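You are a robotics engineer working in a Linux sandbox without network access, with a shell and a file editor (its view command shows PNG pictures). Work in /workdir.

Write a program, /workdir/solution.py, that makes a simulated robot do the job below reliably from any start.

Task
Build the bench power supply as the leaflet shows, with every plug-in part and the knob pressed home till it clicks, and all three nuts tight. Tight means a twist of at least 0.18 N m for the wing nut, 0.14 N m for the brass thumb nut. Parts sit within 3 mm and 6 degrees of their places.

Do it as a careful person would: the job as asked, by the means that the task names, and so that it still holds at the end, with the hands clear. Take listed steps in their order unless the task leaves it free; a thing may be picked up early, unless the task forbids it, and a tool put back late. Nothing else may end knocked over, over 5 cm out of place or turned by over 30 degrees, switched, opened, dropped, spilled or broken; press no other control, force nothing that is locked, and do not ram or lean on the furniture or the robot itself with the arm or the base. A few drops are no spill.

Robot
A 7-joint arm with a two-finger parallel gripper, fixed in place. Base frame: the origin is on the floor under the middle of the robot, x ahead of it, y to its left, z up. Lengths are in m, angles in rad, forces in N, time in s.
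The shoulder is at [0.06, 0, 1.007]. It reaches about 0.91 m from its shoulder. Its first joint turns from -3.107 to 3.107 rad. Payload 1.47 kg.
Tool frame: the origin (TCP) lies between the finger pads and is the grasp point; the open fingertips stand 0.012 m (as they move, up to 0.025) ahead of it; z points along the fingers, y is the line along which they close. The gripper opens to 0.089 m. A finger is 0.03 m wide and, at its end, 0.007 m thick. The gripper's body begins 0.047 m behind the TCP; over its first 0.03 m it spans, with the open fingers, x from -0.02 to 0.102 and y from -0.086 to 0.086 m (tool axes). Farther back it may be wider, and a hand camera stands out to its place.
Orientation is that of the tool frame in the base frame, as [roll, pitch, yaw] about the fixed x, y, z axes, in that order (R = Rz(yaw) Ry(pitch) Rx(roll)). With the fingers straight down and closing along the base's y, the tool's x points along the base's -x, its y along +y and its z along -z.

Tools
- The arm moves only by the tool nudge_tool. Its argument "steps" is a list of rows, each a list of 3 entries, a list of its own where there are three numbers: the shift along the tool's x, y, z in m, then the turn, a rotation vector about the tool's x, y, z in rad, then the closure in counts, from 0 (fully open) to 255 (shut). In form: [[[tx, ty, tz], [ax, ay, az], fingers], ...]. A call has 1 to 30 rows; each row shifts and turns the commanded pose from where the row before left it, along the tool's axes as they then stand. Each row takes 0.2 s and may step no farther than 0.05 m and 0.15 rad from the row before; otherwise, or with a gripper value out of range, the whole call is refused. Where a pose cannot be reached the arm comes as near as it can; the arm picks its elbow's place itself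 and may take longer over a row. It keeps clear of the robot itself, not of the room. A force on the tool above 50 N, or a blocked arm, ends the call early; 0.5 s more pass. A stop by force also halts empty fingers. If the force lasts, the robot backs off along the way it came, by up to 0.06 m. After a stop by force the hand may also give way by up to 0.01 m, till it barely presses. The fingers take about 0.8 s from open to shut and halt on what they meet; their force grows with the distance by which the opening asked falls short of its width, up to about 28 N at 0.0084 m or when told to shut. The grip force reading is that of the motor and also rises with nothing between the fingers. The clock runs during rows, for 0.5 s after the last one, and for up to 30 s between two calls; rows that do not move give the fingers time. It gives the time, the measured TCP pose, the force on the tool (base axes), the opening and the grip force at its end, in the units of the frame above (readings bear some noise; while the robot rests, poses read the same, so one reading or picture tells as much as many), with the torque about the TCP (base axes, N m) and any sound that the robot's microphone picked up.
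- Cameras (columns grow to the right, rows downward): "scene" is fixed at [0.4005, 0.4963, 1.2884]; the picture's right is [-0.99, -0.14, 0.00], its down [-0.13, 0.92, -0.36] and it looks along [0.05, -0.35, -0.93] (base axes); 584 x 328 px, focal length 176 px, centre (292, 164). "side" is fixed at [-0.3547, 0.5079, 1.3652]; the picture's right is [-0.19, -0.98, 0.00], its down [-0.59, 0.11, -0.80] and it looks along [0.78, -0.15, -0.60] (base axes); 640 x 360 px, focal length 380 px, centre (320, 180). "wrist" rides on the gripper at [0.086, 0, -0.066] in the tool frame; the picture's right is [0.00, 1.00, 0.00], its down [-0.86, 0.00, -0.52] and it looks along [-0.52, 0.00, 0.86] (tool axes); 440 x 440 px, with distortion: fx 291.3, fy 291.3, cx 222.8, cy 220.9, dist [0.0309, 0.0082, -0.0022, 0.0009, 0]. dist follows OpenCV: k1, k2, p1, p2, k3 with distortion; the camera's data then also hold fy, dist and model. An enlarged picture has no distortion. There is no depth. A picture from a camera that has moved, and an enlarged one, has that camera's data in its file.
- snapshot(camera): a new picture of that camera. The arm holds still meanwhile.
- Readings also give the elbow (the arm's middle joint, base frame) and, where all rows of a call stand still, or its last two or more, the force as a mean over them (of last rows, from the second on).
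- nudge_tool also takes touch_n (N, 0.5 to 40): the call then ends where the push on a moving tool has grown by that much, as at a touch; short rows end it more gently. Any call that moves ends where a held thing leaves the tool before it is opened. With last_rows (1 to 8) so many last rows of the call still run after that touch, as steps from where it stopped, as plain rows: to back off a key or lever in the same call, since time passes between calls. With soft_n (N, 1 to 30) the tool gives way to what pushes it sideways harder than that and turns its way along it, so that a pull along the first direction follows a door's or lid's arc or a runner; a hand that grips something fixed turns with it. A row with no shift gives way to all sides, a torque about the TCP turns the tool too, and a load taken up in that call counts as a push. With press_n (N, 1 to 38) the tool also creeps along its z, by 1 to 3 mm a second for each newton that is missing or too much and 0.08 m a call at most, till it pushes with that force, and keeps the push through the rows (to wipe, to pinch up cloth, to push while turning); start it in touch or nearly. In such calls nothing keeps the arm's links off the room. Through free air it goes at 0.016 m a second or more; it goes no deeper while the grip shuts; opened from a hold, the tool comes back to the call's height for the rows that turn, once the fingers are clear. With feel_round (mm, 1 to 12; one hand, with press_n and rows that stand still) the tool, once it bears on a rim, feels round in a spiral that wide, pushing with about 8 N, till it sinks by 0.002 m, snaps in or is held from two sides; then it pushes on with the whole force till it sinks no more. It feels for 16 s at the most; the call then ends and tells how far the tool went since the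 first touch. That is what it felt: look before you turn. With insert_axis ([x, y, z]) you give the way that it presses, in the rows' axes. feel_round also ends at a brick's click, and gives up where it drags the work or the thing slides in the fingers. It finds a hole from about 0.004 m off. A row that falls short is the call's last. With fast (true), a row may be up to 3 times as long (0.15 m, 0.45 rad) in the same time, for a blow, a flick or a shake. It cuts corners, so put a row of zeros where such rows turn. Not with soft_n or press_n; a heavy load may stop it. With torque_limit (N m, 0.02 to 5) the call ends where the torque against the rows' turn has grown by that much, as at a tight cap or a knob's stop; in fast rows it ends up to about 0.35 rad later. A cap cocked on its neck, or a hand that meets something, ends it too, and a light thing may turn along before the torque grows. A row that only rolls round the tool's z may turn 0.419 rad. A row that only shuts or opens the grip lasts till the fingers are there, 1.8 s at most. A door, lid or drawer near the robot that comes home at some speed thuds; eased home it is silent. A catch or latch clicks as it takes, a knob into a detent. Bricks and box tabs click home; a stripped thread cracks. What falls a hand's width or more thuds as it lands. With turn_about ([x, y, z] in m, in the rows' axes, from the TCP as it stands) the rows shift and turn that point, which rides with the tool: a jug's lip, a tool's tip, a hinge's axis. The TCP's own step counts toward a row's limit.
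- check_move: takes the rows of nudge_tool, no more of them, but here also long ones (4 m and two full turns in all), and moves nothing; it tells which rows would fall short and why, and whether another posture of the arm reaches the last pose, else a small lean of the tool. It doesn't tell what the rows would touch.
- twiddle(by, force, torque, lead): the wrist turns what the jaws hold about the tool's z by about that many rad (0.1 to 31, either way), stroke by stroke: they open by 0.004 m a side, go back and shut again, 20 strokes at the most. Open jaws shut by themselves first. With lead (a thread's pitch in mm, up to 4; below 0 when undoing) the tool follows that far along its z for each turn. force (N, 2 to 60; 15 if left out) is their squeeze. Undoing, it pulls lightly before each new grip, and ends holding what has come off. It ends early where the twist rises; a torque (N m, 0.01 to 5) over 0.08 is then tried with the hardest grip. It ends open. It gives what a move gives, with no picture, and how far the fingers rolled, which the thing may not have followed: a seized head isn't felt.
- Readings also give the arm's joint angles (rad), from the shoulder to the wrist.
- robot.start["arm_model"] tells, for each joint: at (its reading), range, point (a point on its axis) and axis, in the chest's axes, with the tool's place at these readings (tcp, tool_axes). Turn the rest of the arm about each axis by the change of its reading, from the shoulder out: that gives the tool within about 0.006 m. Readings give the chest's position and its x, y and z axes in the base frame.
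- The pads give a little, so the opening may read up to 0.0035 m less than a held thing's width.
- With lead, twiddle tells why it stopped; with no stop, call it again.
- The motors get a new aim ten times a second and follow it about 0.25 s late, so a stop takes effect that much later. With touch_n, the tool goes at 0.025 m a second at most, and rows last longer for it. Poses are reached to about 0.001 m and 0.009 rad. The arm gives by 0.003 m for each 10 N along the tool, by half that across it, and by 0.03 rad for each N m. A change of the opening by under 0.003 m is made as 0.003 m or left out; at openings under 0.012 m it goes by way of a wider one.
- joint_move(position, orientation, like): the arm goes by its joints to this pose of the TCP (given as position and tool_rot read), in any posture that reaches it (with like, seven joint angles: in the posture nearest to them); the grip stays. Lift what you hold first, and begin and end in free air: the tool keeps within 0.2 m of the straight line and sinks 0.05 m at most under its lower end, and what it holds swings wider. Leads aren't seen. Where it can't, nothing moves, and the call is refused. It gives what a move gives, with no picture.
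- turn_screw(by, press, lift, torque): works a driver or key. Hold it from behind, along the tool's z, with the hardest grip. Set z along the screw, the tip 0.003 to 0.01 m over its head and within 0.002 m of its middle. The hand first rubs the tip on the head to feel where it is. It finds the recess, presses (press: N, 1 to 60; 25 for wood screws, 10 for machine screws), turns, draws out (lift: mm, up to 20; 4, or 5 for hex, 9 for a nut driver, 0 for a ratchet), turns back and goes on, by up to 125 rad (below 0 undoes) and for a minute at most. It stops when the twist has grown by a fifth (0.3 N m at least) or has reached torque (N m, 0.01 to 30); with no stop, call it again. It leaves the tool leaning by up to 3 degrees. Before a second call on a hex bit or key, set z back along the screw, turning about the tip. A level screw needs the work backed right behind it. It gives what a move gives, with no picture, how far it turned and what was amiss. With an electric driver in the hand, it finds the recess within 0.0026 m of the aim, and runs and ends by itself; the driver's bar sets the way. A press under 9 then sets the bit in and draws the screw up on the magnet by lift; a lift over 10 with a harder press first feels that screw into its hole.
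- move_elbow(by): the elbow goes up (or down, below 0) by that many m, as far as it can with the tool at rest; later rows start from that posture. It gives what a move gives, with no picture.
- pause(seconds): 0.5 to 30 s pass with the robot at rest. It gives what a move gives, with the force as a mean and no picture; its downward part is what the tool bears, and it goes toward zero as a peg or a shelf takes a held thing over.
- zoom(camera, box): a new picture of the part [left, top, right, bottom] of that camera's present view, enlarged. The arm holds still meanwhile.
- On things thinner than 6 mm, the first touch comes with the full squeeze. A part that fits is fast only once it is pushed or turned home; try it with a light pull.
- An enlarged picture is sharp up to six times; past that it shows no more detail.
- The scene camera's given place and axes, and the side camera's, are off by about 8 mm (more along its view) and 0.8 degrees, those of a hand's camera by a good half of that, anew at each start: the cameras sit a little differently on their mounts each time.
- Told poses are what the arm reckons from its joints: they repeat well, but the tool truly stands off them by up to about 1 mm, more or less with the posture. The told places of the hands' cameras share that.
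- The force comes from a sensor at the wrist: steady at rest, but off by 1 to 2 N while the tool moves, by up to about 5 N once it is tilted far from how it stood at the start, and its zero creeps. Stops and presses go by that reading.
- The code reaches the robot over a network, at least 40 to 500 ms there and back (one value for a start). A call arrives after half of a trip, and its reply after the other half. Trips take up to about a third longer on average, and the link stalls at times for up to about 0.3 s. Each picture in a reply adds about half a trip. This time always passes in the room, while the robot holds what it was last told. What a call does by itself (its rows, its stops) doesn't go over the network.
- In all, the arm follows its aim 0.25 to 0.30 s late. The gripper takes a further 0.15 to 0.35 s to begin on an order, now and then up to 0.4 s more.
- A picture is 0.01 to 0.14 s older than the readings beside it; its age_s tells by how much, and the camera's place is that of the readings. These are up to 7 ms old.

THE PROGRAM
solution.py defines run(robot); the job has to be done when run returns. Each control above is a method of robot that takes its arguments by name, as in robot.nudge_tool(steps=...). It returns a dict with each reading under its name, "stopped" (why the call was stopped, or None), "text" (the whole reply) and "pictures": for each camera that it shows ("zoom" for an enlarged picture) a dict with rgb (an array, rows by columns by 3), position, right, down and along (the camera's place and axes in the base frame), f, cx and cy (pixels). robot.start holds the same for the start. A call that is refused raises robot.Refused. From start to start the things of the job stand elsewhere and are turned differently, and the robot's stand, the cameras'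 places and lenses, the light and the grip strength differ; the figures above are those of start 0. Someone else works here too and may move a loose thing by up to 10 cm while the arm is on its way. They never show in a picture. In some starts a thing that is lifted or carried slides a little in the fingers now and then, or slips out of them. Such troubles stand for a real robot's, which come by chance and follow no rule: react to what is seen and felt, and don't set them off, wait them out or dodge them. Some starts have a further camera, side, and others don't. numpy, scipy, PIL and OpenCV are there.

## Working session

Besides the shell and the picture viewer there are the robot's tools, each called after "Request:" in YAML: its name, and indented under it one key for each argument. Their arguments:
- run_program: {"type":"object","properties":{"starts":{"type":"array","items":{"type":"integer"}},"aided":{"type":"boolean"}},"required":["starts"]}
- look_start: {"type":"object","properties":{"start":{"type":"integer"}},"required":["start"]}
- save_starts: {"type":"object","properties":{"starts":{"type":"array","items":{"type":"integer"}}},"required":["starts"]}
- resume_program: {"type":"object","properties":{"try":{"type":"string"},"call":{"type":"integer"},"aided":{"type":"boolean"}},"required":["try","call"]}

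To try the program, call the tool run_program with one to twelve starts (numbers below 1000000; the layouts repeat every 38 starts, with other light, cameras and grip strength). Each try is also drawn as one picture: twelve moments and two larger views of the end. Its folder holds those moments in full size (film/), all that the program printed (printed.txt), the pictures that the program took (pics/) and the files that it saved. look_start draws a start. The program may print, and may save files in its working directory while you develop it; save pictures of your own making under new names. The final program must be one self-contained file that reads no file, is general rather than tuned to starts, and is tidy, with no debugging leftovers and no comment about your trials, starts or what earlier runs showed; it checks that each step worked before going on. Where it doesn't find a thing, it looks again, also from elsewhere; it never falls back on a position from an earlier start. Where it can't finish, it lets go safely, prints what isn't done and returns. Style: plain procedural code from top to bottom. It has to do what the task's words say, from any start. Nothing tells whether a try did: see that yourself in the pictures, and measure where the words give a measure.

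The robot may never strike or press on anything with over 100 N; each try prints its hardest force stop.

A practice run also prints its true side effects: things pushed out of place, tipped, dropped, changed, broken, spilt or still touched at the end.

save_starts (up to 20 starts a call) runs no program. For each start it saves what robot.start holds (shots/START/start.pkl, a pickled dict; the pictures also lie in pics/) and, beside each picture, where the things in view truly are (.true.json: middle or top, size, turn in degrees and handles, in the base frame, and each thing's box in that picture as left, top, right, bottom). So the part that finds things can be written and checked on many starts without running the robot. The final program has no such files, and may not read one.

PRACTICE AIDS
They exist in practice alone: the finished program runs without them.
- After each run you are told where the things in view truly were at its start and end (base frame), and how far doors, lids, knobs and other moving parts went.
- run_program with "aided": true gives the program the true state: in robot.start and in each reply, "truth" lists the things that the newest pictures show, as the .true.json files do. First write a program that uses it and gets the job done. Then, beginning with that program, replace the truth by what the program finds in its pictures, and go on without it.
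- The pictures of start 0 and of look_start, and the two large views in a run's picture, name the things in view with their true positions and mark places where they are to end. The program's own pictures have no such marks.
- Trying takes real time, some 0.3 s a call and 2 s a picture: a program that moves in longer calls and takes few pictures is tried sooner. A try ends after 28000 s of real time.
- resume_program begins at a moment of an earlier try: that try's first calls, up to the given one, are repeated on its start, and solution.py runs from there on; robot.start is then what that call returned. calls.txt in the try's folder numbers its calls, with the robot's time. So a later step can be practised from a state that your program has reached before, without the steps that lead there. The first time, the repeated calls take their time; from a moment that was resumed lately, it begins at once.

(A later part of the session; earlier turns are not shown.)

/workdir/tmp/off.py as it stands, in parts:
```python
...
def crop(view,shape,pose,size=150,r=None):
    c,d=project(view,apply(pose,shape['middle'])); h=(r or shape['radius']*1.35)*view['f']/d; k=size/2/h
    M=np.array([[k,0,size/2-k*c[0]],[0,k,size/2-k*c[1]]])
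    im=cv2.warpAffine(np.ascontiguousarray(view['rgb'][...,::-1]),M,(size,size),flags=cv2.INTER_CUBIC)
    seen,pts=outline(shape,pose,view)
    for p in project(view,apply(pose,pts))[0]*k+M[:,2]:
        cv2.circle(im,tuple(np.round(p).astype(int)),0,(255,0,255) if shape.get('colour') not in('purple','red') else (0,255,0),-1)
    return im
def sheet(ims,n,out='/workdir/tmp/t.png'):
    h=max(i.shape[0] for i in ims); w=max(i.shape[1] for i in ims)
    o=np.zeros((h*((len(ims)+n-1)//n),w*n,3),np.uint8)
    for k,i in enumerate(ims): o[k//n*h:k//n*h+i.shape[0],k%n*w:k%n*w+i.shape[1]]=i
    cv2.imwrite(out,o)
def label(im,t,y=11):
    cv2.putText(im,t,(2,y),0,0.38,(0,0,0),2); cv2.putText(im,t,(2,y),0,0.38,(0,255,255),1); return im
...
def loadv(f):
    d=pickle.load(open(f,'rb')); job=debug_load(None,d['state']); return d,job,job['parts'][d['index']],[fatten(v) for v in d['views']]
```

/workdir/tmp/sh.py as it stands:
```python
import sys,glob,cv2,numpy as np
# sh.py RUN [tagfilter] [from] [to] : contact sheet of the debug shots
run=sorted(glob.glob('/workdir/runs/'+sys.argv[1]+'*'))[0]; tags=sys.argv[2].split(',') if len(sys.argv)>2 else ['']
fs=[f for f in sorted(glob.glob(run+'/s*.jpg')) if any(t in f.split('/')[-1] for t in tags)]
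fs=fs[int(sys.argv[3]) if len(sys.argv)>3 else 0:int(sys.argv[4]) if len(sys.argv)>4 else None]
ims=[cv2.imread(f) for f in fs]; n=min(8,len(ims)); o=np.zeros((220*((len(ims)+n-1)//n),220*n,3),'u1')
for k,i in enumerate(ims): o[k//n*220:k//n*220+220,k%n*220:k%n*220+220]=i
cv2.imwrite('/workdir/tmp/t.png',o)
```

View /workdir/tmp/t.png

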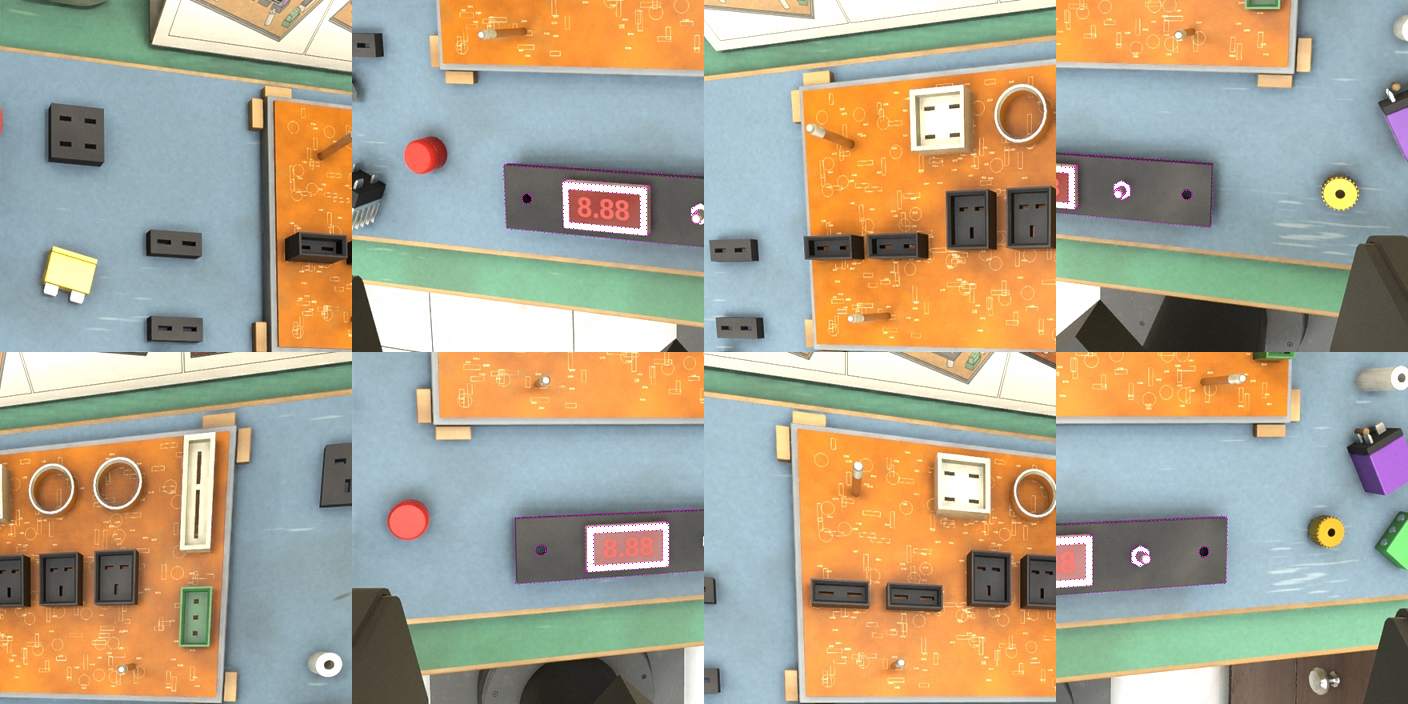

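Request:
resume_program:
  try: "021_start1"
  call: 496

```text
start 1: the program ran to its end; ended at 2787 s after 1164 calls; force stops 0; side effects: none; picture: runs/023_start1/film.png
truly, at the start (base frame, m): red rubber pad middle [0.162, 0.685, 0.762], turned -45.0 degrees; copper ring transformer middle [0.095, 0.645, 0.765], turned -56.0 degrees; steel clamp disc middle [0.035, 0.558, 0.764], turned -45.0 degrees; white spacer middle [0.464, 0.232, 0.768], turned 34.0 degrees; white spacer middle [0.623, 0.121, 0.768], turned -65.0 degrees; black meter panel middle [0.254, 0.296, 0.77], turned -45.0 degrees; wing nut middle [0.148, 0.492, 0.757], turned -48.0 degrees; orange plug-in relay middle [0.5, 0.123, 0.761], turned -57.0 degrees; white plug-in relay middle [0.642, 0.072, 0.75], turned -107.0 degrees; purple plug-in relay middle [0.434, 0.192, 0.761], turned -107.0 degrees; red blade fuse middle [0.049, 0.477, 0.756], turned 156.0 degrees; yellow blade fuse middle [0.148, 0.573, 0.756], turned 122.0 degrees; finned rectifier middle [0.104, 0.436, 0.765], turned 45.0 degrees; green regulator card middle [0.59, 0.144, 0.782], turned -45.0 degrees; green terminal block middle [0.411, 0.133, 0.757], turned 27.0 degrees; blue can capacitor middle [0.522, 0.0, 0.763], turned 47.0 degrees
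truly, at the end (base frame, m): red rubber pad middle [0.332, 0.513, 0.764], turned -38.0 degrees; copper ring transformer middle [0.333, 0.514, 0.78], turned -37.0 degrees; steel clamp disc middle [0.333, 0.514, 0.797], turned -43.0 degrees; white spacer middle [0.264, 0.43, 0.78], turned 28.0 degrees; white spacer middle [0.623, 0.122, 0.768], turned -65.0 degrees; black meter panel middle [0.24, 0.291, 0.77], turned -58.0 degrees; wing nut middle [0.333, 0.514, 0.808], turned -83.0 degrees; orange plug-in relay middle [0.357, 0.418, 0.786], turned -45.0 degrees; white plug-in relay middle [0.384, 0.391, 0.786], turned -45.0 degrees; purple plug-in relay middle [0.411, 0.364, 0.786], turned -45.0 degrees; red blade fuse middle [0.279, 0.476, 0.779], turned 135.0 degrees; yellow blade fuse middle [0.311, 0.443, 0.779], turned 135.0 degrees; finned rectifier middle [0.385, 0.472, 0.783], turned -45.0 degrees; green regulator card middle [0.481, 0.363, 0.795], turned -45.0 degrees; green terminal block middle [0.429, 0.309, 0.78], turned -44.0 degrees; blue can capacitor middle [0.452, 0.405, 0.784], turned -21.0 degrees
orange relay: the orange relay slipped out of the fingers
white relay: the white relay stops 3 mm short of its place
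yellow fuse: the yellow fuse stops 3 mm short of its place
red fuse: the red fuse stops 3 mm short of its place
red fuse: the red fuse stops 3 mm short of its place
red fuse: the red fuse stops 3 mm short of its place
red fuse: the red fuse stops 6 mm short of its place
red fuse: the red fuse stops 3 mm short of its place
red fuse: the red fuse stops 3 mm short of its place
spacer: the spacer is not seen on its seat
spacer: a finger met something 8 mm short of the grasp
spacer: a finger met something 8 mm short of the grasp
spacer: a finger met something 9 mm short of the grasp
spacer: a finger met something 9 mm short of the grasp
spacer: the views of the spacer do not agree
spacer: a finger met something 7 mm short of the grasp
spacer: a finger met something 3 mm short of the grasp
Stopped: the spacer could not be fitted
Not done: spacer, spacer, meter panel, thumb nut, thumb nut, knob
```

```bash
cd /workdir; cut -c1-200 runs/023_start1/log.txt | grep -v "creep\|ease" | head -120 | sed 's/  */ /g' | cut -c1-170
```

```text
 496 move regulator card mount 0.01 0 0 w 10.8 drop 0.0 [17.8 17.8] tcp in part [ 0.6 7. 53.23] to [114.56 206.23 19.62]
 502 close regulator card c0.17 e0.75 [345.13 130.84 31.15] up [-0. -0. 1.] [ 1.11 0.67 -0.03] [ 0. 0. -0.48]
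 502 move regulator card mount 0.01 0 0 w 10.8 drop 0.0 [17.8 17.8] tcp in part [ 0.6 7. 53.23] to [114.56 206.23 19.62]
 507 grip 10.8 11.2 28.0 [-0.5, 0.7, -0.3] short 0.03 False
 512 held regulator card c0.00 e0.80 [114.74 206.73 69.28] up [-0. 0.02 1. ] [-0.02 -0.95 0.02] [0.01 1.49 0.02]
 513 local [-0.65 0.8 -0.17] [ 0.01 0. -0.02] 924 1081
 518 in 0 3.63 drop 0.0 [-0.52 0.53 3.63]
 523 held regulator card c0.00 e0.77 [115.39 205.98 68.69] up [ 0. -0. 1.] [-0.21 0.58 -0.19] [-0.01 0.06 -0.08]
 524 local [-0.39 0.07 -0.3 ] [ 0.01 0. -0.05] 899 1053
 529 press 9 {'feel_round': 2.5} [113.98 207.17 20.64] aim [ 0. -0. 0.] [-0.1, 0.8, -0.1] [-0.01, -0.1, -0.16] 0.0112 ['the tool went since the first touch: [0.0, 0.0002,
 530 in 1 1.36 drop 0.0 [-0.67 0.7 1.36]
 531 press 23 {} [113.89 207.45 20.28] aim [ 0.14 0.08 -0.02] [-6.6, -6.0, 25.0] [-0.17, 0.09, -0.14] 0.0112 []
 534 CHECKPOINT regulator card clock 768 cpu 7
 534 move orange relay turn 0.02 44h 45l w 28 drop 0.0 [35. 35.] tcp in part [19.47 -0. 32.23] to [276. 20. 6.]
 540 close orange relay c0.50 e0.87 [297.12 51.73 10.49] up [ 1. 0. -0.] [ 0.68 0.07 -0.01] [ 0. -0. -0.22]
 540 move orange relay turn 0.02 45h 45l w 28 drop 0.0 [35. 35.] tcp in part [19.47 0. 32.23] to [276. 20. 6.]
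 545 grip 28 28.0 28.0 [-0.9, 0.5, -0.3] short -0.46 False
 550 held orange relay c0.00 e0.86 [278.61 19.73 39.52] up [0.04 0. 1. ] [-2.64 0.88 0.9 ] [0. 1.93 0. ]
 552 down -2.38 False 3.0
 554 move orange relay mount 0.02 0 0 w 28 drop 0.0 [35. 35.] tcp in part [-0. -0. 38.46] to [-11.4 158.12 19.57]
 560 close orange relay c0.56 e0.94 [274.08 21.27 20.37] up [-0. -0. 1.] [-2.02 0.93 -0.04] [0. 0. 0.18]
 560 move orange relay mount 0.01 0 0 w 28 drop 0.0 [35. 35.] tcp in part [-0. 0. 38.46] to [-11.4 158.12 19.57]
 565 grip 28 28.0 27.5 [-0.3, 1.0, -0.1] short 0.23 False
 569 SETBACK orange relay the orange relay slipped out of the fingers
 569 CHECKPOINT setback clock 822 cpu 13
 580 search orange relay c0.26 e0.83 [186.44 88.78 13.83] up [ 0. 1. -0.]
 580 move orange relay shift 0.36 0 0 w 40.4 drop 0.0 [47.4 47.4] tcp in part [-0. 19.23 14.2 ] to [262.17 15.99 14. ]
 584 close orange relay c0.45 e0.81 [186.78 88.43 13.97] up [ 0. 1. -0.] [ 0.34 -0.36 -0.03] [-0. 0. 0.38]
 584 move orange relay shift 0.36 0 0 w 40.4 drop 0.0 [47.4 47.4] tcp in part [-0. 19.23 14.2 ] to [262.17 15.99 14. ]
 589 grip 40.4 40.800000000000004 27.5 [-0.5, 1.0, 0.0] short -0.27 False
 595 held orange relay c0.00 e0.87 [276.33 17.91 31. ] up [0.04 1. 0. ] [-1.84 -0.74 1.72] [-0. 2.22 -0.01]
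 597 down -1.3 True 0.0
 599 move orange relay turn 0.03 37l 52h w 21 drop 0.0 [28. 28.] tcp in part [-0. 17.22 29.97] to [276. 20. 6.]
 605 close orange relay c0.27 e0.84 [275.47 22.13 13.95] up [ 0.01 1. -0. ] [ 0.12 2.1 -0.15] [-0. -0. -0.16]
 605 move orange relay turn 0.02 37l 52h w 21 drop 0.0 [28. 28.] tcp in part [-0. 17.22 29.97] to [276. 20. 6.]
 610 grip 21 20.8 27.8 [-0.4, 0.6, 0.2] short -0.09 False
 615 held orange relay c0.00 e0.94 [276.91 21.23 37.47] up [0. 0. 1.] [ 0.74 -0.8 0.73] [-0.01 0.04 0. ]
 617 down -0.31 True 0.0
 619 move orange relay mount 0.02 0 0 w 28 drop 0.0 [35. 35.] tcp in part [-0. 0. 38.46] to [-11.4 158.12 19.57]
 625 close orange relay c0.66 e0.73 [275.95 20.81 20.39] up [0. 0. 1.] [-0.49 0.53 -0.01] [ 0.01 -0.01 -0.17]
 625 move orange relay mount 0.01 0 0 w 28 drop 0.0 [35. 35.] tcp in part [ 0. 0. 38.46] to [-11.4 158.12 19.57]
 630 grip 28 28.0 27.7 [-0.2, 0.4, 0.3] short -0.57 False
 637 held orange relay c0.00 e0.88 [-12.83 158.36 59.58] up [-0. -0. 1.] [1.14 0.36 1.13] [ 0.03 0.3 -0.03]
 638 local [ 0.02 0.62 -0.1 ] [ 0. -0. -0.01] 734 861
 642 in 0 6.51 drop 0.0 [-0.02 -0.16 6.51]
 647 held orange relay c0.00 e0.85 [-11.97 158.06 59.96] up [-0. -0. 1.] [0.13 0.43 0.22] [ 0.01 -0.04 -0. ]
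 648 local [-0. 0.22 -0.09] [-0. -0. -0.] 734 867
 654 press 9 {'feel_round': 2.5} [-11.36 158.73 21.96] aim [ 0.15 -0.8 0. ] [-3.2, -5.2, 9.0] [-0.38, 0.03, 0.12] 0.028 ['the tool went since the first touch: [0.0003, 0.
 655 in 1 2.58 drop 0.0 [0.06 0.72 2.58]
 656 press 23 {} [-11.51 158.78 18.86] aim [0. 0. 0.] [-4.5, -8.2, 23.8] [-0.36, 0.15, 0.02] 0.028 ['heard: snap']
 659 CHECKPOINT orange relay clock 981 cpu 37
 659 move white relay turn 0.02 37h 53l w 28 drop 0.0 [35. 35.] tcp in part [20.8 0. 32.68] to [276. 20. 6.]
 665 close white relay c0.94 e0.86 [433.91 115.12 -0.51] up [1. 0. 0.] [ 0.82 -1.17 -0.01] [-0. 0. -0.05]
 665 move white relay turn 0.02 36h 53l w 28 drop 0.0 [35. 35.] tcp in part [20.8 0. 32.68] to [276. 20. 6.]
 670 grip 28 28.0 27.4 [-0.1, 0.5, 0.1] short 0.05 False
 677 held white relay c0.00 e0.89 [276.08 22.36 39.1 ] up [0.05 0. 1. ] [-1.99 -0.4 1.59] [-0.03 2.96 0.04]
 679 down -1.02 False 1.0
 681 move white relay mount 0.01 0 0 w 28 drop 0.0 [35. 35.] tcp in part [ 0. -0. 38.46] to [ 26.6 158.15 19.58]
 687 close white relay c0.62 e0.90 LEAN [275.54 19.28 20.58] up [-0.02 -0. 1. ] [-0.6 -0.82 0.14] [0.72 0.53 2.17]
 687 move white relay mount 0.01 0 0 w 28 drop 0.0 [35. 35.] tcp in part [ 0. 0. 38.46] to [ 26.6 158.15 19.58]
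 692 grip 28 28.0 27.7 [0.2, 0.6, 0.1] short -0.29 False
 698 held white relay c0.00 e0.85 [ 25.82 159.42 56.76] up [0.05 0. 1. ] [-0.71 -1.08 2.79] [-0.01 3.21 0. ]
 699 local [-0.21 0.46 -0.06] [0. 0. 0.01] 960 1133
 704 in 0 3.52 drop 0.0 [-0.51 0.02 3.52]
 709 held white relay c0.00 e0.86 [ 26.82 158.45 62.25] up [-0.02 0. 1. ] [ 1. 0.22 -2.36] [ 0.01 -0.85 0.02]
 710 local [-0.12 0.14 0.07] [ 0. 0.01 -0. ] 846 997
 715 press 9 {'feel_round': 2.5} [ 26.31 158.12 22.94] aim [0. 0. 0.] [4.6, -4.8, 9.4] [-0.31, -0.27, 0.31] 0.028 ['the tool went since the first touch: [-0.0008, 0.0002,
 716 in 1 3.48 drop 0.0 [-0.48 -0.6 3.48]
 722 held white relay c0.00 e0.88 [ 25.81 157.92 60.06] up [-0. 0. 1.] [ 0.03 -0.08 0.07] [-0.01 0.26 0.01]
 723 local [-0.38 -0.05 0.06] [0. 0. 0.01] 926 1072
 728 press 9 {'feel_round': 3.5} [ 26.89 158.43 22.46] aim [-0.11 -0.1 0. ] [-4.1, -5.6, 7.3] [-0.35, 0.12, 0.03] 0.028 ['the tool went since the first touch: [-0.0005, 0
 729 in 2 2.82 drop 0.0 [0.11 0.1 2.82]
 734 held white relay c0.00 e0.86 [ 27.19 159.1 60.34] up [-0. 0.01 1. ] [-0.08 -0.27 0.04] [-0.01 -0.13 0.02]
 735 local [-0.28 0.16 0.04] [0. 0. 0.02] 872 1075
 740 press 9 {'feel_round': 4.5} [ 26.81 158.18 23.07] aim [-0. 0. 0.] [0.3, 1.1, 0.3] [-0.13, 0.01, -0.02] 0.028 ['the tool went since the first touch: [-0.001, -0.0022,
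 741 in 3 3.3 drop 0.0 [ 1.23 -2.15 3.3 ]
 742 SETBACK white relay the white relay stops 3 mm short of its place
 742 CHECKPOINT setback clock 1136 cpu 50
 751 move white relay mount 0.01 0 0 w 28 drop 0.0 [35. 35.] tcp in part [-0. 0. 38.46] to [ 26.6 158.15 19.58]
 756 close white relay c0.25 e0.84 [276.1 19.92 20.56] up [-0.02 -0. 1. ] [-0.24 -0.66 0.02] [0. 0. 0.03]
 756 move white relay mount 0.01 0 0 w 28 drop 0.0 [35. 35.] tcp in part [ 0. -0. 38.46] to [ 26.6 158.15 19.58]
 761 grip 28 28.0 27.5 [0.1, 0.5, 0.0] short -0.72 False
 767 held white relay c0.00 e0.90 [ 25.09 158.37 58.05] up [0.04 0. 1. ] [-1.4 -0.8 2.03] [-0. 2.25 -0. ]
 768 local [0.23 0.04 0.16] [ 0. 0. -0.04] 966 1140
 773 in 0 4.05 drop 0.0 [-0.66 0.03 4.05]
 778 held white relay c0.00 e0.90 [ 26.71 158.29 60.43] up [ 0. -0.01 1. ] [-0.16 -0.04 -0.23] [ 0. 0.13 -0. ]
 779 local [ 0.11 0.04 -0.1 ] [ 0. 0. -0.02] 882 1044
 785 press 9 {'feel_round': 2.5} [ 25.83 158.61 21.03] aim [ 0.19 -0.36 0. ] [-3.0, -6.0, 11.2] [-0.36, 0.16, 0.14] 0.028 ['the tool went since the first touch: [-0.0001,
 786 in 1 1.65 drop 0.0 [-1.21 0.54 1.65]
 787 press 23 {} [ 25.95 158.52 17.82] aim [-0. -0. 0.] [-5.2, -6.9, 25.6] [-0.53, 0.16, -0.02] 0.028 ['heard: snap']
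 790 CHECKPOINT white relay clock 1215 cpu 54
 790 move purple relay turn 0.02 30l 60h w 28 drop 0.0 [35. 35.] tcp in part [20.44 0. 28.8 ] to [234. 8. 6.]
 796 close purple relay c0.89 e0.88 [204.82 51.92 10.45] up [ 1. 0. -0.] [ 3.77 -1.57 -0.59] [ 0. -0. -2.13]
 796 move purple relay turn 0.01 30l 60h w 28 drop 0.0 [35. 35.] tcp in part [20.44 0. 28.8 ] to [234. 8. 6.]
 801 grip 28 28.0 28.2 [0.3, 0.3, -0.3] short 0.63 False
 807 held purple relay c0.00 e0.95 [235.56 9.32 39.26] up [ 0.02 -0.01 1. ] [ 0.15 -0.89 0.24] [ 0.01 -0.9 0.01]
 809 down -1.32 True 0.0
 811 move purple relay mount 0.02 0 0 w 28 drop 0.0 [35. 35.] tcp in part [ 0. -0. 38.46] to [ 64.6 158.19 19.6 ]
 817 close purple relay c0.76 e0.77 [233.5 8.22 20.33] up [ 0. -0. 1.] [-0.13 0.54 -0.12] [-0.21 -0.11 0.57]
 817 move purple relay mount 0.01 0 0 w 28 drop 0.0 [35. 35.] tcp in part [ 0. 0. 38.46] to [ 64.6 158.19 19.6 ]
 822 grip 28 28.0 27.9 [0.0, 0.1, 0.2] short -0.28 False
 829 held purple relay c0.00 e0.89 [ 66.15 158.46 58.19] up [-0.04 -0. 1. ] [-1.04 0.36 2.37] [ 0.03 2.18 -0.02]
 830 local [ 0.1 -0.05 -0.17] [ 0. -0. 0.] 693 813
 835 in 0 4.22 drop 0.0 [ 0.41 -0.5 4.22]
 840 held purple relay c0.00 e0.90 [ 64.26 158.87 60.31] up [-0. -0. 1.] [-0.13 0.01 -0.26] [0. 0.05 0.01]
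 841 local [ 0.24 -0.09 -0.31] [ 0. -0. 0.01] 676 810
 846 press 9 {'feel_round': 2.5} [ 65.44 158.15 20.92] aim [-0.58 -0.5 0. ] [-1.5, -7.5, 9.6] [-0.38, 0.15, -0.29] 0.028 ['the tool went since the first touch: [0.0, 0.00
 847 in 1 1.62 drop 0.0 [0.23 0.43 1.62]
 848 press 23 {} [ 65.42 158.04 17.93] aim [-0.43 -0.65 0.13] [-3.5, -9.9, 24.7] [-0.4, 0.28, -0.05] 0.028 ['heard: snap']
 851 CHECKPOINT purple relay clock 1325 cpu 62
 851 move yellow fuse hold 0.30 36l 53h w 29 drop 2.0 [36. 36.] tcp in part [-0. 24.3 21.8] to [-200. 90. 8.]
 857 close yellow fuse c0.38 e0.78 LEAN [-270.08 119.11 4.06] up [0.03 1. 0.05] [ 0.42 -1.33 -1.04] [ 3.07 1.16 -0.9 ]
 857 move yellow fuse hold 0.27 42l 45h w 29 drop 0.0 [36. 36.] tcp in part [ 0. 24.03 26.54] to [-200. 90. 8.]
 862 grip 29 29.2 27.9 [-0.2, 0.5, 0.1] short 0.11 False
 868 held yellow fuse c0.00 e0.89 [-200.35 92.89 31.9 ] up [ 0. -0.04 1. ] [ 0.29 -0.06 3.53] [-0.02 2.13 0.02]
 869 local [ 1.11 -0.33 -0.14] [-0. -0. -0.01] 380 395
 873 in 0 -1.8 drop 0.0 [-0.3 1.27 -1.8 ]
 875 move yellow fuse mount 0.02 0 0 w 10.2 drop 0.0 [17.2 17.2] tcp in part [-0. 0. 35.91] to [-61.38 144.07 19.55]
 881 close yellow fuse c0.18 e0.71 [-200.33 89.15 16. ] up [-0. -0. 1.] [-0.52 -2.12 -0. ] [ -0.2 -0.71 179.61]
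 881 move yellow fuse mount 0.01 0 0 w 10.2 drop 0.0 [17.2 17.2] tcp in part [ 0. 0. 35.91] to [-61.38 144.07 19.55]
```

```bash
cd /workdir; ls -l --time-style=full-iso solution.py runs/023_start1/film.png | cut -c25-; f(){ awk -v a=$1 -v b=$2 '$1>=a && $1<=b' runs/023_start1/log.txt | sed 's/  */ /g; s/the tool went since the first touch/went/; s/stopped in row/stop/' | cut -c1-${3:-170}; }; f 515 519; f 529 533; f 701 705; f 712 716;  f 770 773; f 832 835; f 843 850;  f 881 935 | grep -v "ease\|local\|CHECK"
```

```text
 1348278 1970-01-01 00:00:00.000000000 +0000 runs/023_start1/film.png
  110904 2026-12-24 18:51:18.916427804 +0000 solution.py
 515 creep 18.0 [-0.74 -0.11 0.23] [-0.08 -0.01 -0.04] [-0.3, 0.7, -0.1] None
 516 creep 10 [-0.59 0.03 -0.07] [-0.08 -0.01 -0.04] [-0.7, 0.8, -0.4] None
 517 creep -2.5 [-1.09 0.53 7.63] [-0.08 -0.01 -0.1 ] [-0.1, 1.9, -0.2] stop 5: the for
 518 creep -2.5 [-0.52 0.53 6.13] [ 0.21 0.4 -0.11] [-0.9, 1.4, 0.4] stop 6: the for
 518 in 0 3.63 drop 0.0 [-0.52 0.53 3.63]
 519 creep 0 [ 1.26 -0.53 0.07] [-0.34 -0.53 0.01] [-0.1, 0.6, -0.7] None
 529 press 9 {'feel_round': 2.5} [113.98 207.17 20.64] aim [ 0. -0. 0.] [-0.1, 0.8, -0.1] [-0.01, -0.1, -0.16] 0.0112 ['went: [0.0, 0.0002, -0.004]', 'heard: snap', 'stop
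 530 ease [113.99 207.06 20.66] aim [ 0. -0. 0.] [-1.1, -0.3, 2.3] [-0.02, -0.06, -0.16] 0.0112 []
 530 in 1 1.36 drop 0.0 [-0.67 0.7 1.36]
 531 press 23 {} [113.89 207.45 20.28] aim [ 0.14 0.08 -0.02] [-6.6, -6.0, 25.0] [-0.17, 0.09, -0.14] 0.0112 []
 532 ease [113.98 207.7 20.53] aim [-0. -0.43 0.08] [-1.3, -0.2, 2.4] [0.04, -0.16, -0.15] 0.0112 []
 701 creep 18.0 [ 0.34 -0.12 -0.58] [0.13 0.18 0.01] [-0.2, 0.8, -0.2] None
 702 creep 10 [ 0.27 -0.33 -0.48] [0.13 0.18 0.12] [-0.1, 0.7, -0.4] None
 703 creep -2.5 [-0.58 -0.05 6.52] [0.13 0.18 0.12] [-0.7, 0.1, 1.7] stop 6: the for
 704 creep -2.5 [-0.51 0.02 6.02] [0.13 0.18 0.12] [-0.7, 0.4, 2.4] stop 5: the for
 704 in 0 3.52 drop 0.0 [-0.51 0.02 3.52]
 705 creep 0 [ 0.55 -0.33 -0.87] [0.13 0.18 0.12] [0.2, 0.9, -0.1] None
 712 creep 18.0 [-0.2 -0.04 -0.92] [0.26 0.06 0.11] [0.0, 0.7, -0.3] None
 713 creep 10 [-0.06 -0.74 0.18] [0.26 0.06 0.11] [0.0, 0.9, -0.1] None
 714 creep -2.5 [-0.06 -0.32 8.98] [0.26 0.06 0.11] [-0.3, 0.1, 1.1] stop 4: the for
 715 press 9 {'feel_round': 2.5} [ 26.31 158.12 22.94] aim [0. 0. 0.] [4.6, -4.8, 9.4] [-0.31, -0.27, 0.31] 0.028 ['went: [-0.0008, 0.0002, -0.00']
 716 ease [ 26.38 158.04 23.14] aim [-0.29 -0. -0. ] [6.8, -2.0, 1.9] [-0.2, -0.3, 0.1] 0.028 []
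 716 in 1 3.48 drop 0.0 [-0.48 -0.6 3.48]
 770 creep 18.0 [0.12 0.24 0.15] [0.01 0.09 0.15] [0.1, 1.0, -0.6] None
 771 creep 10 [ 0.26 -0.47 -0.15] [0.01 0.09 0.15] [0.2, 0.6, -0.3] None
 772 creep -2.5 [-0.59 -0.04 7.15] [0.01 0.09 0.15] [-0.1, 1.1, 0.8] stop 5: the for
 773 creep -2.5 [-0.66 0.03 6.55] [0.01 0.09 0.15] [-0.2, 0.2, 2.5] stop 5: the for
 773 in 0 4.05 drop 0.0 [-0.66 0.03 4.05]
 832 creep 18.0 [ 0.05 -0.15 0.22] [ 0.09 0.04 -0.28] [0.0, 0.6, -0.1] None
 833 creep 10 [-0.23 -0.01 0.22] [ 0.09 0.04 -0.28] [0.0, 0.4, -0.3] None
 834 creep -2.5 [ 0.77 -0.43 8.12] [ 0.04 -0.13 -0.29] [0.8, -0.4, 0.4] stop 4: the for
 835 creep -2.5 [ 0.41 -0.5 6.72] [-0.02 -0.3 -0.23] [0.3, -0.5, 2.4] stop 6: the for
 835 in 0 4.22 drop 0.0 [ 0.41 -0.5 4.22]
 843 creep 18.0 [-0.56 0.64 0.42] [-0.14 0.21 -0.26] [0.4, 0.4, -0.3] None
 844 creep 10 [-0.34 0.28 -0.68] [-0.14 0.21 -0.26] [0.4, 0.6, -0.3] None
 845 creep -2.5 [-0.06 0. 8.62] [-0.14 0.21 -0.26] [0.2, -0.5, 1.2] stop 4: the for
 846 press 9 {'feel_round': 2.5} [ 65.44 158.15 20.92] aim [-0.58 -0.5 0. ] [-1.5, -7.5, 9.6] [-0.38, 0.15, -0.29] 0.028 ['went: [0.0, 0.0005, -0.0043]']
 847 ease [ 65.29 158.14 20.93] aim [-0.23 -0.43 0. ] [0.9, -4.8, 1.9] [-0.28, 0.02, -0.1] 0.028 []
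 847 in 1 1.62 drop 0.0 [0.23 0.43 1.62]
 848 press 23 {} [ 65.42 158.04 17.93] aim [-0.43 -0.65 0.13] [-3.5, -9.9, 24.7] [-0.4, 0.28, -0.05] 0.028 ['heard: snap']
 849 ease [ 65.35 158.05 18.13] aim [-0. 0. 0.] [0.7, -5.0, 2.1] [-0.22, 0.0, -0.02] 0.028 []
 881 close yellow fuse c0.18 e0.71 [-200.33 89.15 16. ] up [-0. -0. 1.] [-0.52 -2.12 -0. ] [ -0.2 -0.71 179.61]
 881 move yellow fuse mount 0.01 0 0 w 10.2 drop 0.0 [17.2 17.2] tcp in part [ 0. 0. 35.91] to [-61.38 144.07 19.55]
 883 creep 15.073020000000007 [ 0.33 0.08 -0.06] [0.09 0.21 0.08] [-0.2, 0.2, -0.4] None
 884 creep 3 [-0.16 -0.28 0.32] [-0.03 0.09 0.08] [-0.3, 0.5, -0.2] None
 885 creep 0 [-0.23 -0.06 -0.08] [0.09 0.21 0.08] [-0.2, 0.7, 0.1] None
 886 grip 10.2 10.4 28.2 [0.0, 0.8, -0.1] short -0.08 False
 887 creep 0 [ 0.33 -0.35 0.02] [0.09 0.21 0.08] [-0.1, 0.5, -0.7] None
 891 held yellow fuse c0.00 e0.78 [-61.24 144.25 52.76] up [ 0.01 -0. 1. ] [0.09 0.99 0.09] [-0. -0.51 -0.01]
 894 creep 18.0 [-0.41 -0.18 0.41] [-0.07 -0.03 -0.3 ] [-0.5, 0.7, -0.1] None
 895 creep 10 [-0.33 0.03 -0.09] [-0.07 -0.03 -0.3 ] [-0.3, 0.4, -0.3] None
 896 creep -2.5 [-0.47 0.03 9.21] [-0.07 -0.14 -0.19] [-1.2, 0.0, 1.6] stop 4: the for
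 896 in 0 6.71 drop 0.0 [-0.47 0.03 6.71]
 897 creep 0 [-0.48 -0.39 -0.29] [-0.06 -0.03 -0.3 ] [-0.3, 0.4, -0.3] None
 900 held yellow fuse c0.00 e0.83 [-61.97 143.76 53.09] up [ 0. -0. 1.] [0.06 0.19 0.07] [ 0.01 -0.15 -0.01]
 903 creep 18.0 [ 0.24 0.62 -0.11] [-0.07 -0.17 -0.3 ] [-0.5, 0.3, -0.2] None
 904 creep 10 [0.24 0.2 0.49] [-0.07 -0.23 -0.3 ] [-0.4, 0.9, -0.2] None
 905 creep -2.5 [-0.11 0.69 9.89] [-0.08 -0.17 -0.18] [-0.8, 0.7, 0.5] stop 4: the for
 906 press 9 {'feel_round': 2.5} [-61.87 145.48 22.39] aim [0. 0. 0.] [-2.5, -8.1, 9.9] [-0.39, 0.0, -0.02] 0.0104 ['went: [0.0, 0.0008, -0.0029]']
 907 in 1 3.19 drop 0.0 [-0.82 1.26 3.19]
 908 creep 0 [-2.34 1.63 -0.11] [0.28 0.57 0.28] [-0.3, 0.5, -0.5] None
 911 held yellow fuse c0.00 e0.81 [-64.27 146.78 53.34] up [0.01 0.01 1. ] [-0.26 -0.1 -0.24] [-0. -0.27 -0.02]
 914 creep 18.0 [-0.21 -0.09 0.58] [-0.07 -0.04 0.23] [-0.3, 0.4, -0.3] None
 915 creep 10 [-0.27 0.13 0.48] [-0.07 -0.04 0.23] [-0.4, 0.6, -0.3] None
 916 creep -2.5 [-0.27 0.98 9.88] [-0.07 -0.04 0.23] [0.0, 0.4, 1.1] stop 4: the for
 917 press 9 {'feel_round': 3.5} [-61.74 144.04 22.04] aim [0. 0. 0.] [8.7, -10.2, 10.1] [-0.43, -0.23, 0.26] 0.0104 ['went: [-0.0015, -0.0003, -0.0']
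 918 in 2 2.88 drop 0.0 [-1.19 -0.37 2.88]
 919 creep 0 [-3.4 0.29 -9.13] [ 0.34 -0. 0.17] [-2.7, 1.2, 7.1] stop 4: the for
 923 held yellow fuse c0.00 e0.80 [-59.67 144.12 53.15] up [0.04 0.01 1. ] [-0.38 -0.01 -0.31] [-0. -1.57 -0.01]
 926 creep 18.0 [-0.04 0.09 -0.34] [ 0.11 -0.11 -0.06] [-0.6, 0.3, -0.3] None
 927 creep 10 [ 0.1 0.09 -0.44] [ 0.11 -0.11 -0.06] [-0.4, 0.6, 0.0] None
 928 creep -2.5 [-0.32 0.52 8.96] [ 0.11 -0.11 -0.06] [-0.6, 0.3, 1.5] stop 5: the for
 929 press 9 {'feel_round': 4.5} [-61.57 144.11 22.46] aim [0.11 0.4 0. ] [2.1, 1.7, 7.1] [0.03, -0.12, -0.16] 0.0104 ['went: [-0.0005, -0.0008, -0.0']
 930 in 3 2.96 drop 0.0 [-0.11 -0.4 2.96]
 931 creep 0 [-0.11 -4.08 -2.15] [-0.57 -0.07 0.48] [-0.3, 0.2, -0.2] None
 931 SETBACK yellow fuse the yellow fuse stops 3 mm short of its place
 932 creep 0 [-0.15 0.14 -0.17] [0. 0. 0.] [-0.2, 0.6, -0.5] None
```

```bash
cd /workdir; grep -A1 "^\(517\|518\|529\|715\|728\|740\|785\) " runs/023_start1/calls_full.txt | sed 's/joint angles.*chest axes: [^|]*//; s/clock.*ft_force/ft/' | cut -c1-520; python tmp/sh.py 023 local,held,seat 0 24
```

```text
517 nudge_tool {'steps': 6, 'touch_n': 4.0} 
    ft: [-0.1, 1.9, -0.2] | wrist_torque: [-0.08, -0.02, -0.04] | finger_gap: 0.0112 | grip_force: 28.0 | | stopped in row 5: the force on the tool changed by as much as was asked; the commanded pose now lies on the row's line, as far along as the tool got
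518 nudge_tool {'steps': 6, 'touch_n': 9.0} 
    ft: [-0.9, 1.4, 0.4] | wrist_torque: [-0.07, -0.09, -0.02] | finger_gap: 0.0112 | grip_force: 28.2 | | stopped in row 6: the force on the tool changed by as much as was asked; the commanded pose now lies on the row's line, as far along as the tool got
--
529 nudge_tool {'steps': 6, 'press_n': 9, 'insert_axis': [0.029606027779437008, -0.001614343937947901, 0.9995603418567454], 'feel_round': 2.5} 
    ft: [-0.1, 0.8, -0.1] | mean force: [0.28, 0.79, 6.62] | wrist_torque: [-0.01, -0.1, -0.16] | finger_gap: 0.0112 | grip_force: 27.9 | | heard: snap | stopped in row 6: it sank and bears again, or is held from two sides; the commanded pose is now the measured one
--
715 nudge_tool {'steps': 6, 'press_n': 9, 'insert_axis': [0.042631285586571394, -0.0039779944731970955, 0.9990829540379504], 'feel_round': 2.5} 
    ft: [4.6, -4.8, 9.4] | mean force: [-0.19, -0.58, 7.25] | wrist_torque: [-0.31, -0.27, 0.31] | finger_gap: 0.028 | grip_force: 27.7 | 
--
728 nudge_tool {'steps': 6, 'press_n': 9, 'insert_axis': [0.04717161600352523, -0.00376363370890963, 0.9988797093268593], 'feel_round': 3.5} 
    ft: [-4.1, -5.6, 7.3] | mean force: [-0.24, 0.56, 7.38] | wrist_torque: [-0.35, 0.12, 0.03] | finger_gap: 0.028 | grip_force: 28.4 | 
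--
740 nudge_tool {'steps': 6, 'press_n': 9, 'insert_axis': [0.04494644816772051, -0.0035606685983123076, 0.998983052126626], 'feel_round': 4.5} 
    ft: [0.3, 1.1, 0.3] | mean force: [-0.49, -0.57, 6.96] | wrist_torque: [-0.13, 0.01, -0.02] | finger_gap: 0.028 | grip_force: 27.4 | | stopped in row 6: it sank and bears again, or is held from two sides; the commanded pose is now the measured one
--
785 nudge_tool {'steps': 6, 'press_n': 9, 'insert_axis': [0.040468976277296655, 0.0033134751614948043, 0.9991753013567833], 'feel_round': 2.5} 
    ft: [-3.0, -6.0, 11.2] | mean force: [-2.82, -0.31, 7.36] | wrist_torque: [-0.36, 0.16, 0.14] | finger_gap: 0.028 | grip_force: 27.6 | 
```

```bash
cd /workdir; f(){ awk -v a=$1 -v b=$2 '$1>=a && $1<=b' runs/023_start1/log.txt | sed 's/  */ /g; s/the tool went since the first touch/went/; s/stopped in row/stop/' | cut -c1-${3:-150}; }; f 936 3000 | grep " in \|press\|SETB\|push\|seat\|rise\|search" | head -90
```

```text
 942 in 0 0.22 drop 0.0 [-0.61 0.49 0.22]
 945 move yellow fuse mount 0.01 0 0 w 10.2 drop 0.0 [17.2 17.2] tcp in part [ 0. 0. 35.91] to [-61.38 144.07 19.55]
 950 move yellow fuse mount 0.01 0 0 w 10.2 drop 0.0 [17.2 17.2] tcp in part [-0. 0. 35.91] to [-61.38 144.07 19.55]
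 965 in 0 8.19 drop 0.0 [-0.2 0.25 8.19]
 976 press 9 {'feel_round': 2.5} [-62.48 144.9 22.48] aim [ 0.43 -0.42 0. ] [-2.9, 4.2, 4.3] [0.04, 0.1, -0.2] 0.0104 ['went: [0.0001, -0.0003, -0.00'
 977 in 1 3.26 drop 0.0 [-0.21 0.34 3.26]
 988 press 9 {'feel_round': 3.5} [-61.8 143.95 22.06] aim [0.61 0.58 0. ] [1.6, 1.0, 6.9] [-0.14, -0.15, 0.07] 0.0104 ['went: [-0.001, -0.0004, -0.00'
 989 in 2 2.67 drop 0.0 [-0.61 -0.58 2.67]
1000 press 9 {'feel_round': 4.5} [-61.77 144.06 21.82] aim [0.52 0.22 0. ] [2.2, -10.4, 11.6] [-0.41, -0.04, -0.15] 0.0104 ['went: [-0.0004, 0.0006, -
1001 in 3 2.4 drop 0.0 [-0.59 -0.15 2.4 ]
1002 press 23 {} [-62.37 145.08 19.33] aim [ 0. 0. -0.] [2.3, -12.3, 25.6] [-0.41, 0.02, -0.13] 0.0104 ['heard: snap']
1005 move red fuse hold 0.27 45l 45h w 29 drop 0.0 [36. 36.] tcp in part [ 0. 23.96 22.23] to [-200. 90. 8.]
1011 move red fuse hold 0.26 41l 45h w 29 drop 0.0 [36. 36.] tcp in part [-0. 23.96 22.23] to [-200. 90. 8.]
1028 in 0 3.17 drop 0.0 [-0.08 0.59 3.17]
1040 press 9 {'feel_round': 2.5} [-200.45 91.94 4.75] aim [0. 0. 0.] [0.3, -0.4, 0.9] [-0.07, -0.04, -0.08] 0.0288 ['went: [-0.0004, 0.002, -0.006', '
1041 in 1 -3.61 drop 0.0 [-1.32 1.55 -3.61]
1043 move red fuse mount 0.02 1 0 w 10.2 drop 0.0 [17.2 17.2] tcp in part [ 0. -0. 35.91] to [-107.38 144.03 19.54]
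1049 move red fuse mount 0.01 0 0 w 10.2 drop 0.0 [17.2 17.2] tcp in part [ 0. 0. 35.91] to [-107.38 144.03 19.54]
1064 in 0 7.33 drop 0.0 [-0.67 -0.16 7.33]
1074 press 9 {'feel_round': 2.5} [-107.87 144.18 23.03] aim [-0.1 0.46 0. ] [0.5, 6.4, 5.9] [0.2, 0.1, -0.12] 0.0104 ['went: [0.0002, -0.001, -0.003']
1075 in 1 3.51 drop 0.0 [ 0.6 -0.96 3.51]
1086 press 9 {'feel_round': 3.5} [-107.11 144.78 22.93] aim [0. 0. 0.] [0.6, 0.0, 0.9] [-0.09, 0.06, 0.14] 0.0104 ['went: [0.0012, 0.0014, -0.003', 's
1087 in 2 3.72 drop 0.0 [-0.23 1.59 3.72]
1097 press 9 {'feel_round': 4.5} [-107.43 144.83 22.21] aim [0. 0. 0.] [0.4, 0.3, -0.1] [-0.01, 0.02, 0.0] 0.0104 ['went: [0.0009, 0.0011, -0.004', 's
1098 in 3 2.7 drop 0.0 [-0.42 1.72 2.7 ]
1099 SETBACK red fuse the red fuse stops 3 mm short of its place
1110 in 0 0.12 drop 0.0 [-0. 0.32 0.12]
1113 move red fuse mount 0.01 0 0 w 10.2 drop 0.0 [17.2 17.2] tcp in part [-0. 0. 35.91] to [-107.38 144.03 19.54]
1118 move red fuse mount 0.01 0 0 w 10.2 drop 0.0 [17.2 17.2] tcp in part [-0. 0. 35.91] to [-107.38 144.03 19.54]
1133 in 0 7.34 drop 0.0 [-0.27 0.73 7.34]
1143 press 9 {'feel_round': 2.5} [-107.6 144.82 22.23] aim [-0. 0. 0.] [1.5, -8.7, 10.1] [-0.32, 0.0, -0.24] 0.0104 ['went: [0.0001, 0.0005, -0.002']
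1144 in 1 2.91 drop 0.0 [-0.49 0.97 2.91]
1154 press 9 {'feel_round': 3.5} [-107.53 144.15 23.21] aim [-0. 0. 0.] [1.5, -2.4, 11.4] [-0.14, -0.08, -0.21] 0.0104 ['went: [-0.0001, -0.0013, -0.0
1155 in 2 3.86 drop 0.0 [ 0.13 -0.3 3.86]
1165 press 9 {'feel_round': 4.5} [-107.64 144.99 22.62] aim [ 0.47 -0.43 0. ] [-0.8, -2.6, 10.6] [-0.14, 0.04, 0.12] 0.0104 ['went: [0.0003, 0.0005, -
1166 in 3 3.31 drop 0.0 [-0.47 0.29 3.31]
1167 SETBACK red fuse the red fuse stops 3 mm short of its place
1176 in 0 0.18 drop 0.0 [-0.89 0.68 0.18]
1179 move red fuse mount 0.01 0 0 w 10.2 drop 0.0 [17.2 17.2] tcp in part [ 0. 0. 35.91] to [-107.38 144.03 19.54]
1184 move red fuse mount 0.01 0 0 w 10.2 drop 0.0 [17.2 17.2] tcp in part [ 0. -0. 35.91] to [-107.38 144.03 19.54]
1199 in 0 7.53 drop 0.0 [-0.14 0.14 7.53]
1209 press 9 {'feel_round': 2.5} [-107.55 144.79 22.64] aim [-0.36 0.35 0. ] [-0.6, 1.3, 5.9] [-0.01, -0.05, -0.21] 0.0104 ['went: [0.0, -0.0003, -0.0
1210 in 1 3.31 drop 0.0 [0.31 0.79 3.31]
1220 press 9 {'feel_round': 3.5} [-106.8 143.92 22.33] aim [0. 0. 0.] [4.6, -0.3, 12.7] [-0.08, -0.09, 0.28] 0.0104 ['went: [-0.0002, -0.0011, -0.0']
1221 in 2 2.92 drop 0.0 [ 0.72 -0.71 2.92]
1232 press 9 {'feel_round': 4.5} [-106.95 143. 22.53] aim [0. 0. 0.] [3.5, 4.0, 5.1] [0.13, -0.14, 0.02] 0.0104 ['went: [0.0005, -0.0007, -0.00']
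1233 in 3 3.05 drop 0.0 [ 0.64 -1.18 3.05]
1234 SETBACK red fuse the red fuse stops 3 mm short of its place
1245 in 0 5.76 drop 0.0 [-0.51 0.67 5.76]
1255 in 1 -0.08 drop 0.0 [-0.29 -0.73 -0.08]
1258 move red fuse mount 0.01 0 0 w 10.2 drop 0.0 [17.2 17.2] tcp in part [ 0. -0. 35.91] to [-107.38 144.03 19.54]
1263 move red fuse mount 0.01 0 0 w 10.2 drop 0.0 [17.2 17.2] tcp in part [ 0. 0. 35.91] to [-107.38 144.03 19.54]
1278 in 0 6.21 drop 0.0 [0.02 0.18 6.21]
1289 press 9 {'feel_round': 2.5} [-107.96 144.25 22.25] aim [-0.43 -0.56 0. ] [-2.8, -2.6, 7.6] [-0.19, 0.05, -0.18] 0.0104 ['went: [0.0005, 0.0004, -
1290 in 1 3.22 drop 0.0 [-0.29 0.48 3.22]
1302 press 9 {'feel_round': 3.5} [-104.67 143.81 25.31] aim [-0. 0. 0.] [-0.7, -0.1, 0.6] [-0.04, -0.13, -0.04] 0.0104 ['went: [0.0005, -0.0029, -0.00
1303 in 2 5.95 drop 0.0 [ 2.96 -1.5 5.95]
1315 press 9 {'feel_round': 4.5} [-105.08 144.57 25.35] aim [0. 0. 0.] [-1.6, -3.3, 10.8] [-0.08, -0.07, 0.07] 0.0104 ['went: [0.0015, -0.0013, -0.00'
1316 in 3 5.75 drop 0.0 [2.56 0.23 5.75]
1317 SETBACK red fuse the red fuse stops 6 mm short of its place
1328 in 0 -0.79 drop 0.0 [ 0.4 0.48 -0.79]
1331 move red fuse mount 0.01 0 0 w 10.2 drop 0.0 [17.2 17.2] tcp in part [ 0. 0. 35.91] to [-107.38 144.03 19.54]
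1336 move red fuse mount 0.01 0 0 w 10.2 drop 0.0 [17.2 17.2] tcp in part [ 0. -0. 35.91] to [-107.38 144.03 19.54]
1351 in 0 7.05 drop 0.0 [-0.06 0.73 7.05]
1362 press 9 {'feel_round': 2.5} [-107.41 144.69 22.4 ] aim [ 0. -0. 0.] [1.7, 4.2, 7.0] [0.24, -0.12, -0.11] 0.0104 ['went: [-0.0004, -0.0009, -0.0']
1363 in 1 3.11 drop 0.0 [ 0.33 -0.58 3.11]
1374 press 9 {'feel_round': 3.5} [-106.87 144.39 22.44] aim [-0.21 0.17 0. ] [1.6, -2.6, 8.1] [-0.05, -0.1, 0.36] 0.0104 ['went: [0.0001, -0.0003, -0.
1375 in 2 3.14 drop 0.0 [ 0.35 -0.14 3.14]
1386 press 9 {'feel_round': 4.5} [-107.48 144.11 22.01] aim [0.25 0.35 0. ] [0.8, -5.0, 9.6] [-0.19, -0.14, -0.15] 0.0104 ['went: [-0.0003, -0.0002, -
1387 in 3 2.72 drop 0.0 [-0.32 -0.42 2.72]
1388 SETBACK red fuse the red fuse stops 3 mm short of its place
1399 in 0 -0.24 drop 0.0 [ 0.17 -0.05 -0.24]
1402 move red fuse mount 0.01 0 0 w 10.2 drop 0.0 [17.2 17.2] tcp in part [ 0. 0. 35.91] to [-107.38 144.03 19.54]
1407 move red fuse mount 0.01 0 0 w 10.2 drop 0.0 [17.2 17.2] tcp in part [ 0. -0. 35.91] to [-107.38 144.03 19.54]
1422 in 0 7.39 drop 0.0 [-0.22 0.51 7.39]
1433 press 9 {'feel_round': 2.5} [-107.51 144.44 23.65] aim [0.31 0.29 0. ] [5.2, -0.1, 9.7] [0.06, -0.23, 0.37] 0.0104 ['went: [-0.0003, -0.0002, -0.
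1434 in 1 4.44 drop 0.0 [ 0.01 -0.49 4.44]
1445 press 9 {'feel_round': 3.5} [-107.41 145.2 23.12] aim [0. 0. 0.] [-0.4, -0.6, 2.1] [-0.06, -0.01, 0.0] 0.0104 ['went: [0.0009, 0.0015, -0.002', '
1446 in 2 3.77 drop 0.0 [-0.31 1.48 3.77]
1457 press 9 {'feel_round': 4.5} [-107.42 143.88 22.37] aim [-0. 0. 0.] [3.3, -0.3, 5.9] [0.0, -0.15, 0.1] 0.0104 ['went: [-0.001, -0.0008, -0.00']
1458 in 3 2.94 drop 0.0 [-0.11 -0.46 2.94]
1459 SETBACK red fuse the red fuse stops 3 mm short of its place
1468 in 0 0.76 drop 0.0 [-0.3 -0.02 0.76]
1471 move red fuse mount 0.01 0 0 w 10.2 drop 0.0 [17.2 17.2] tcp in part [ 0. -0. 35.91] to [-107.38 144.03 19.54]
1476 move red fuse mount 0.01 0 0 w 10.2 drop 0.0 [17.2 17.2] tcp in part [-0. 0. 35.91] to [-107.38 144.03 19.54]
1491 in 0 6.18 drop 0.0 [-0.1 0.69 6.18]
1502 press 9 {'feel_round': 2.5} [-107.62 144.56 21.96] aim [ 0.04 -0.55 0. ] [-6.1, 4.7, 5.6] [0.13, 0.18, -0.08] 0.0104 ['went: [0.0006, -0.0004, -0
1503 in 1 2.69 drop 0.0 [0.1 0.55 2.69]
1514 press 9 {'feel_round': 3.5} [-106.91 143.51 22.25] aim [0.04 0.46 0. ] [-0.1, -2.0, 9.2] [-0.03, -0.05, 0.28] 0.0104 ['went: [-0.0004, -0.0007, -
1515 in 2 2.57 drop 0.0 [ 0.33 -0.81 2.57]
```

```bash
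cd /workdir/tmp; cat > t11.py <<'E'
from off import *
ims=[]
for f in ('0698','0709','0767','0677','0550','0868','0891','0512'):
    d,job,part,V=loadv('/workdir/runs/023_start1/v%s_held.pkl'%f); sh=part['shape']
    ims.append(label(crop(V[0],sh,d['found']['pose'],380),f))
sheet(ims,4)
E
python t11.py; ls ../runs/023_start1/v08[6-9]* ../runs/023_start1/v05[15]* | cut -c19-
```

```text
/v0512_held.pkl
/v0550_held.pkl
/v0868_held.pkl
/v0881_close.pkl
/v0891_held.pkl
```

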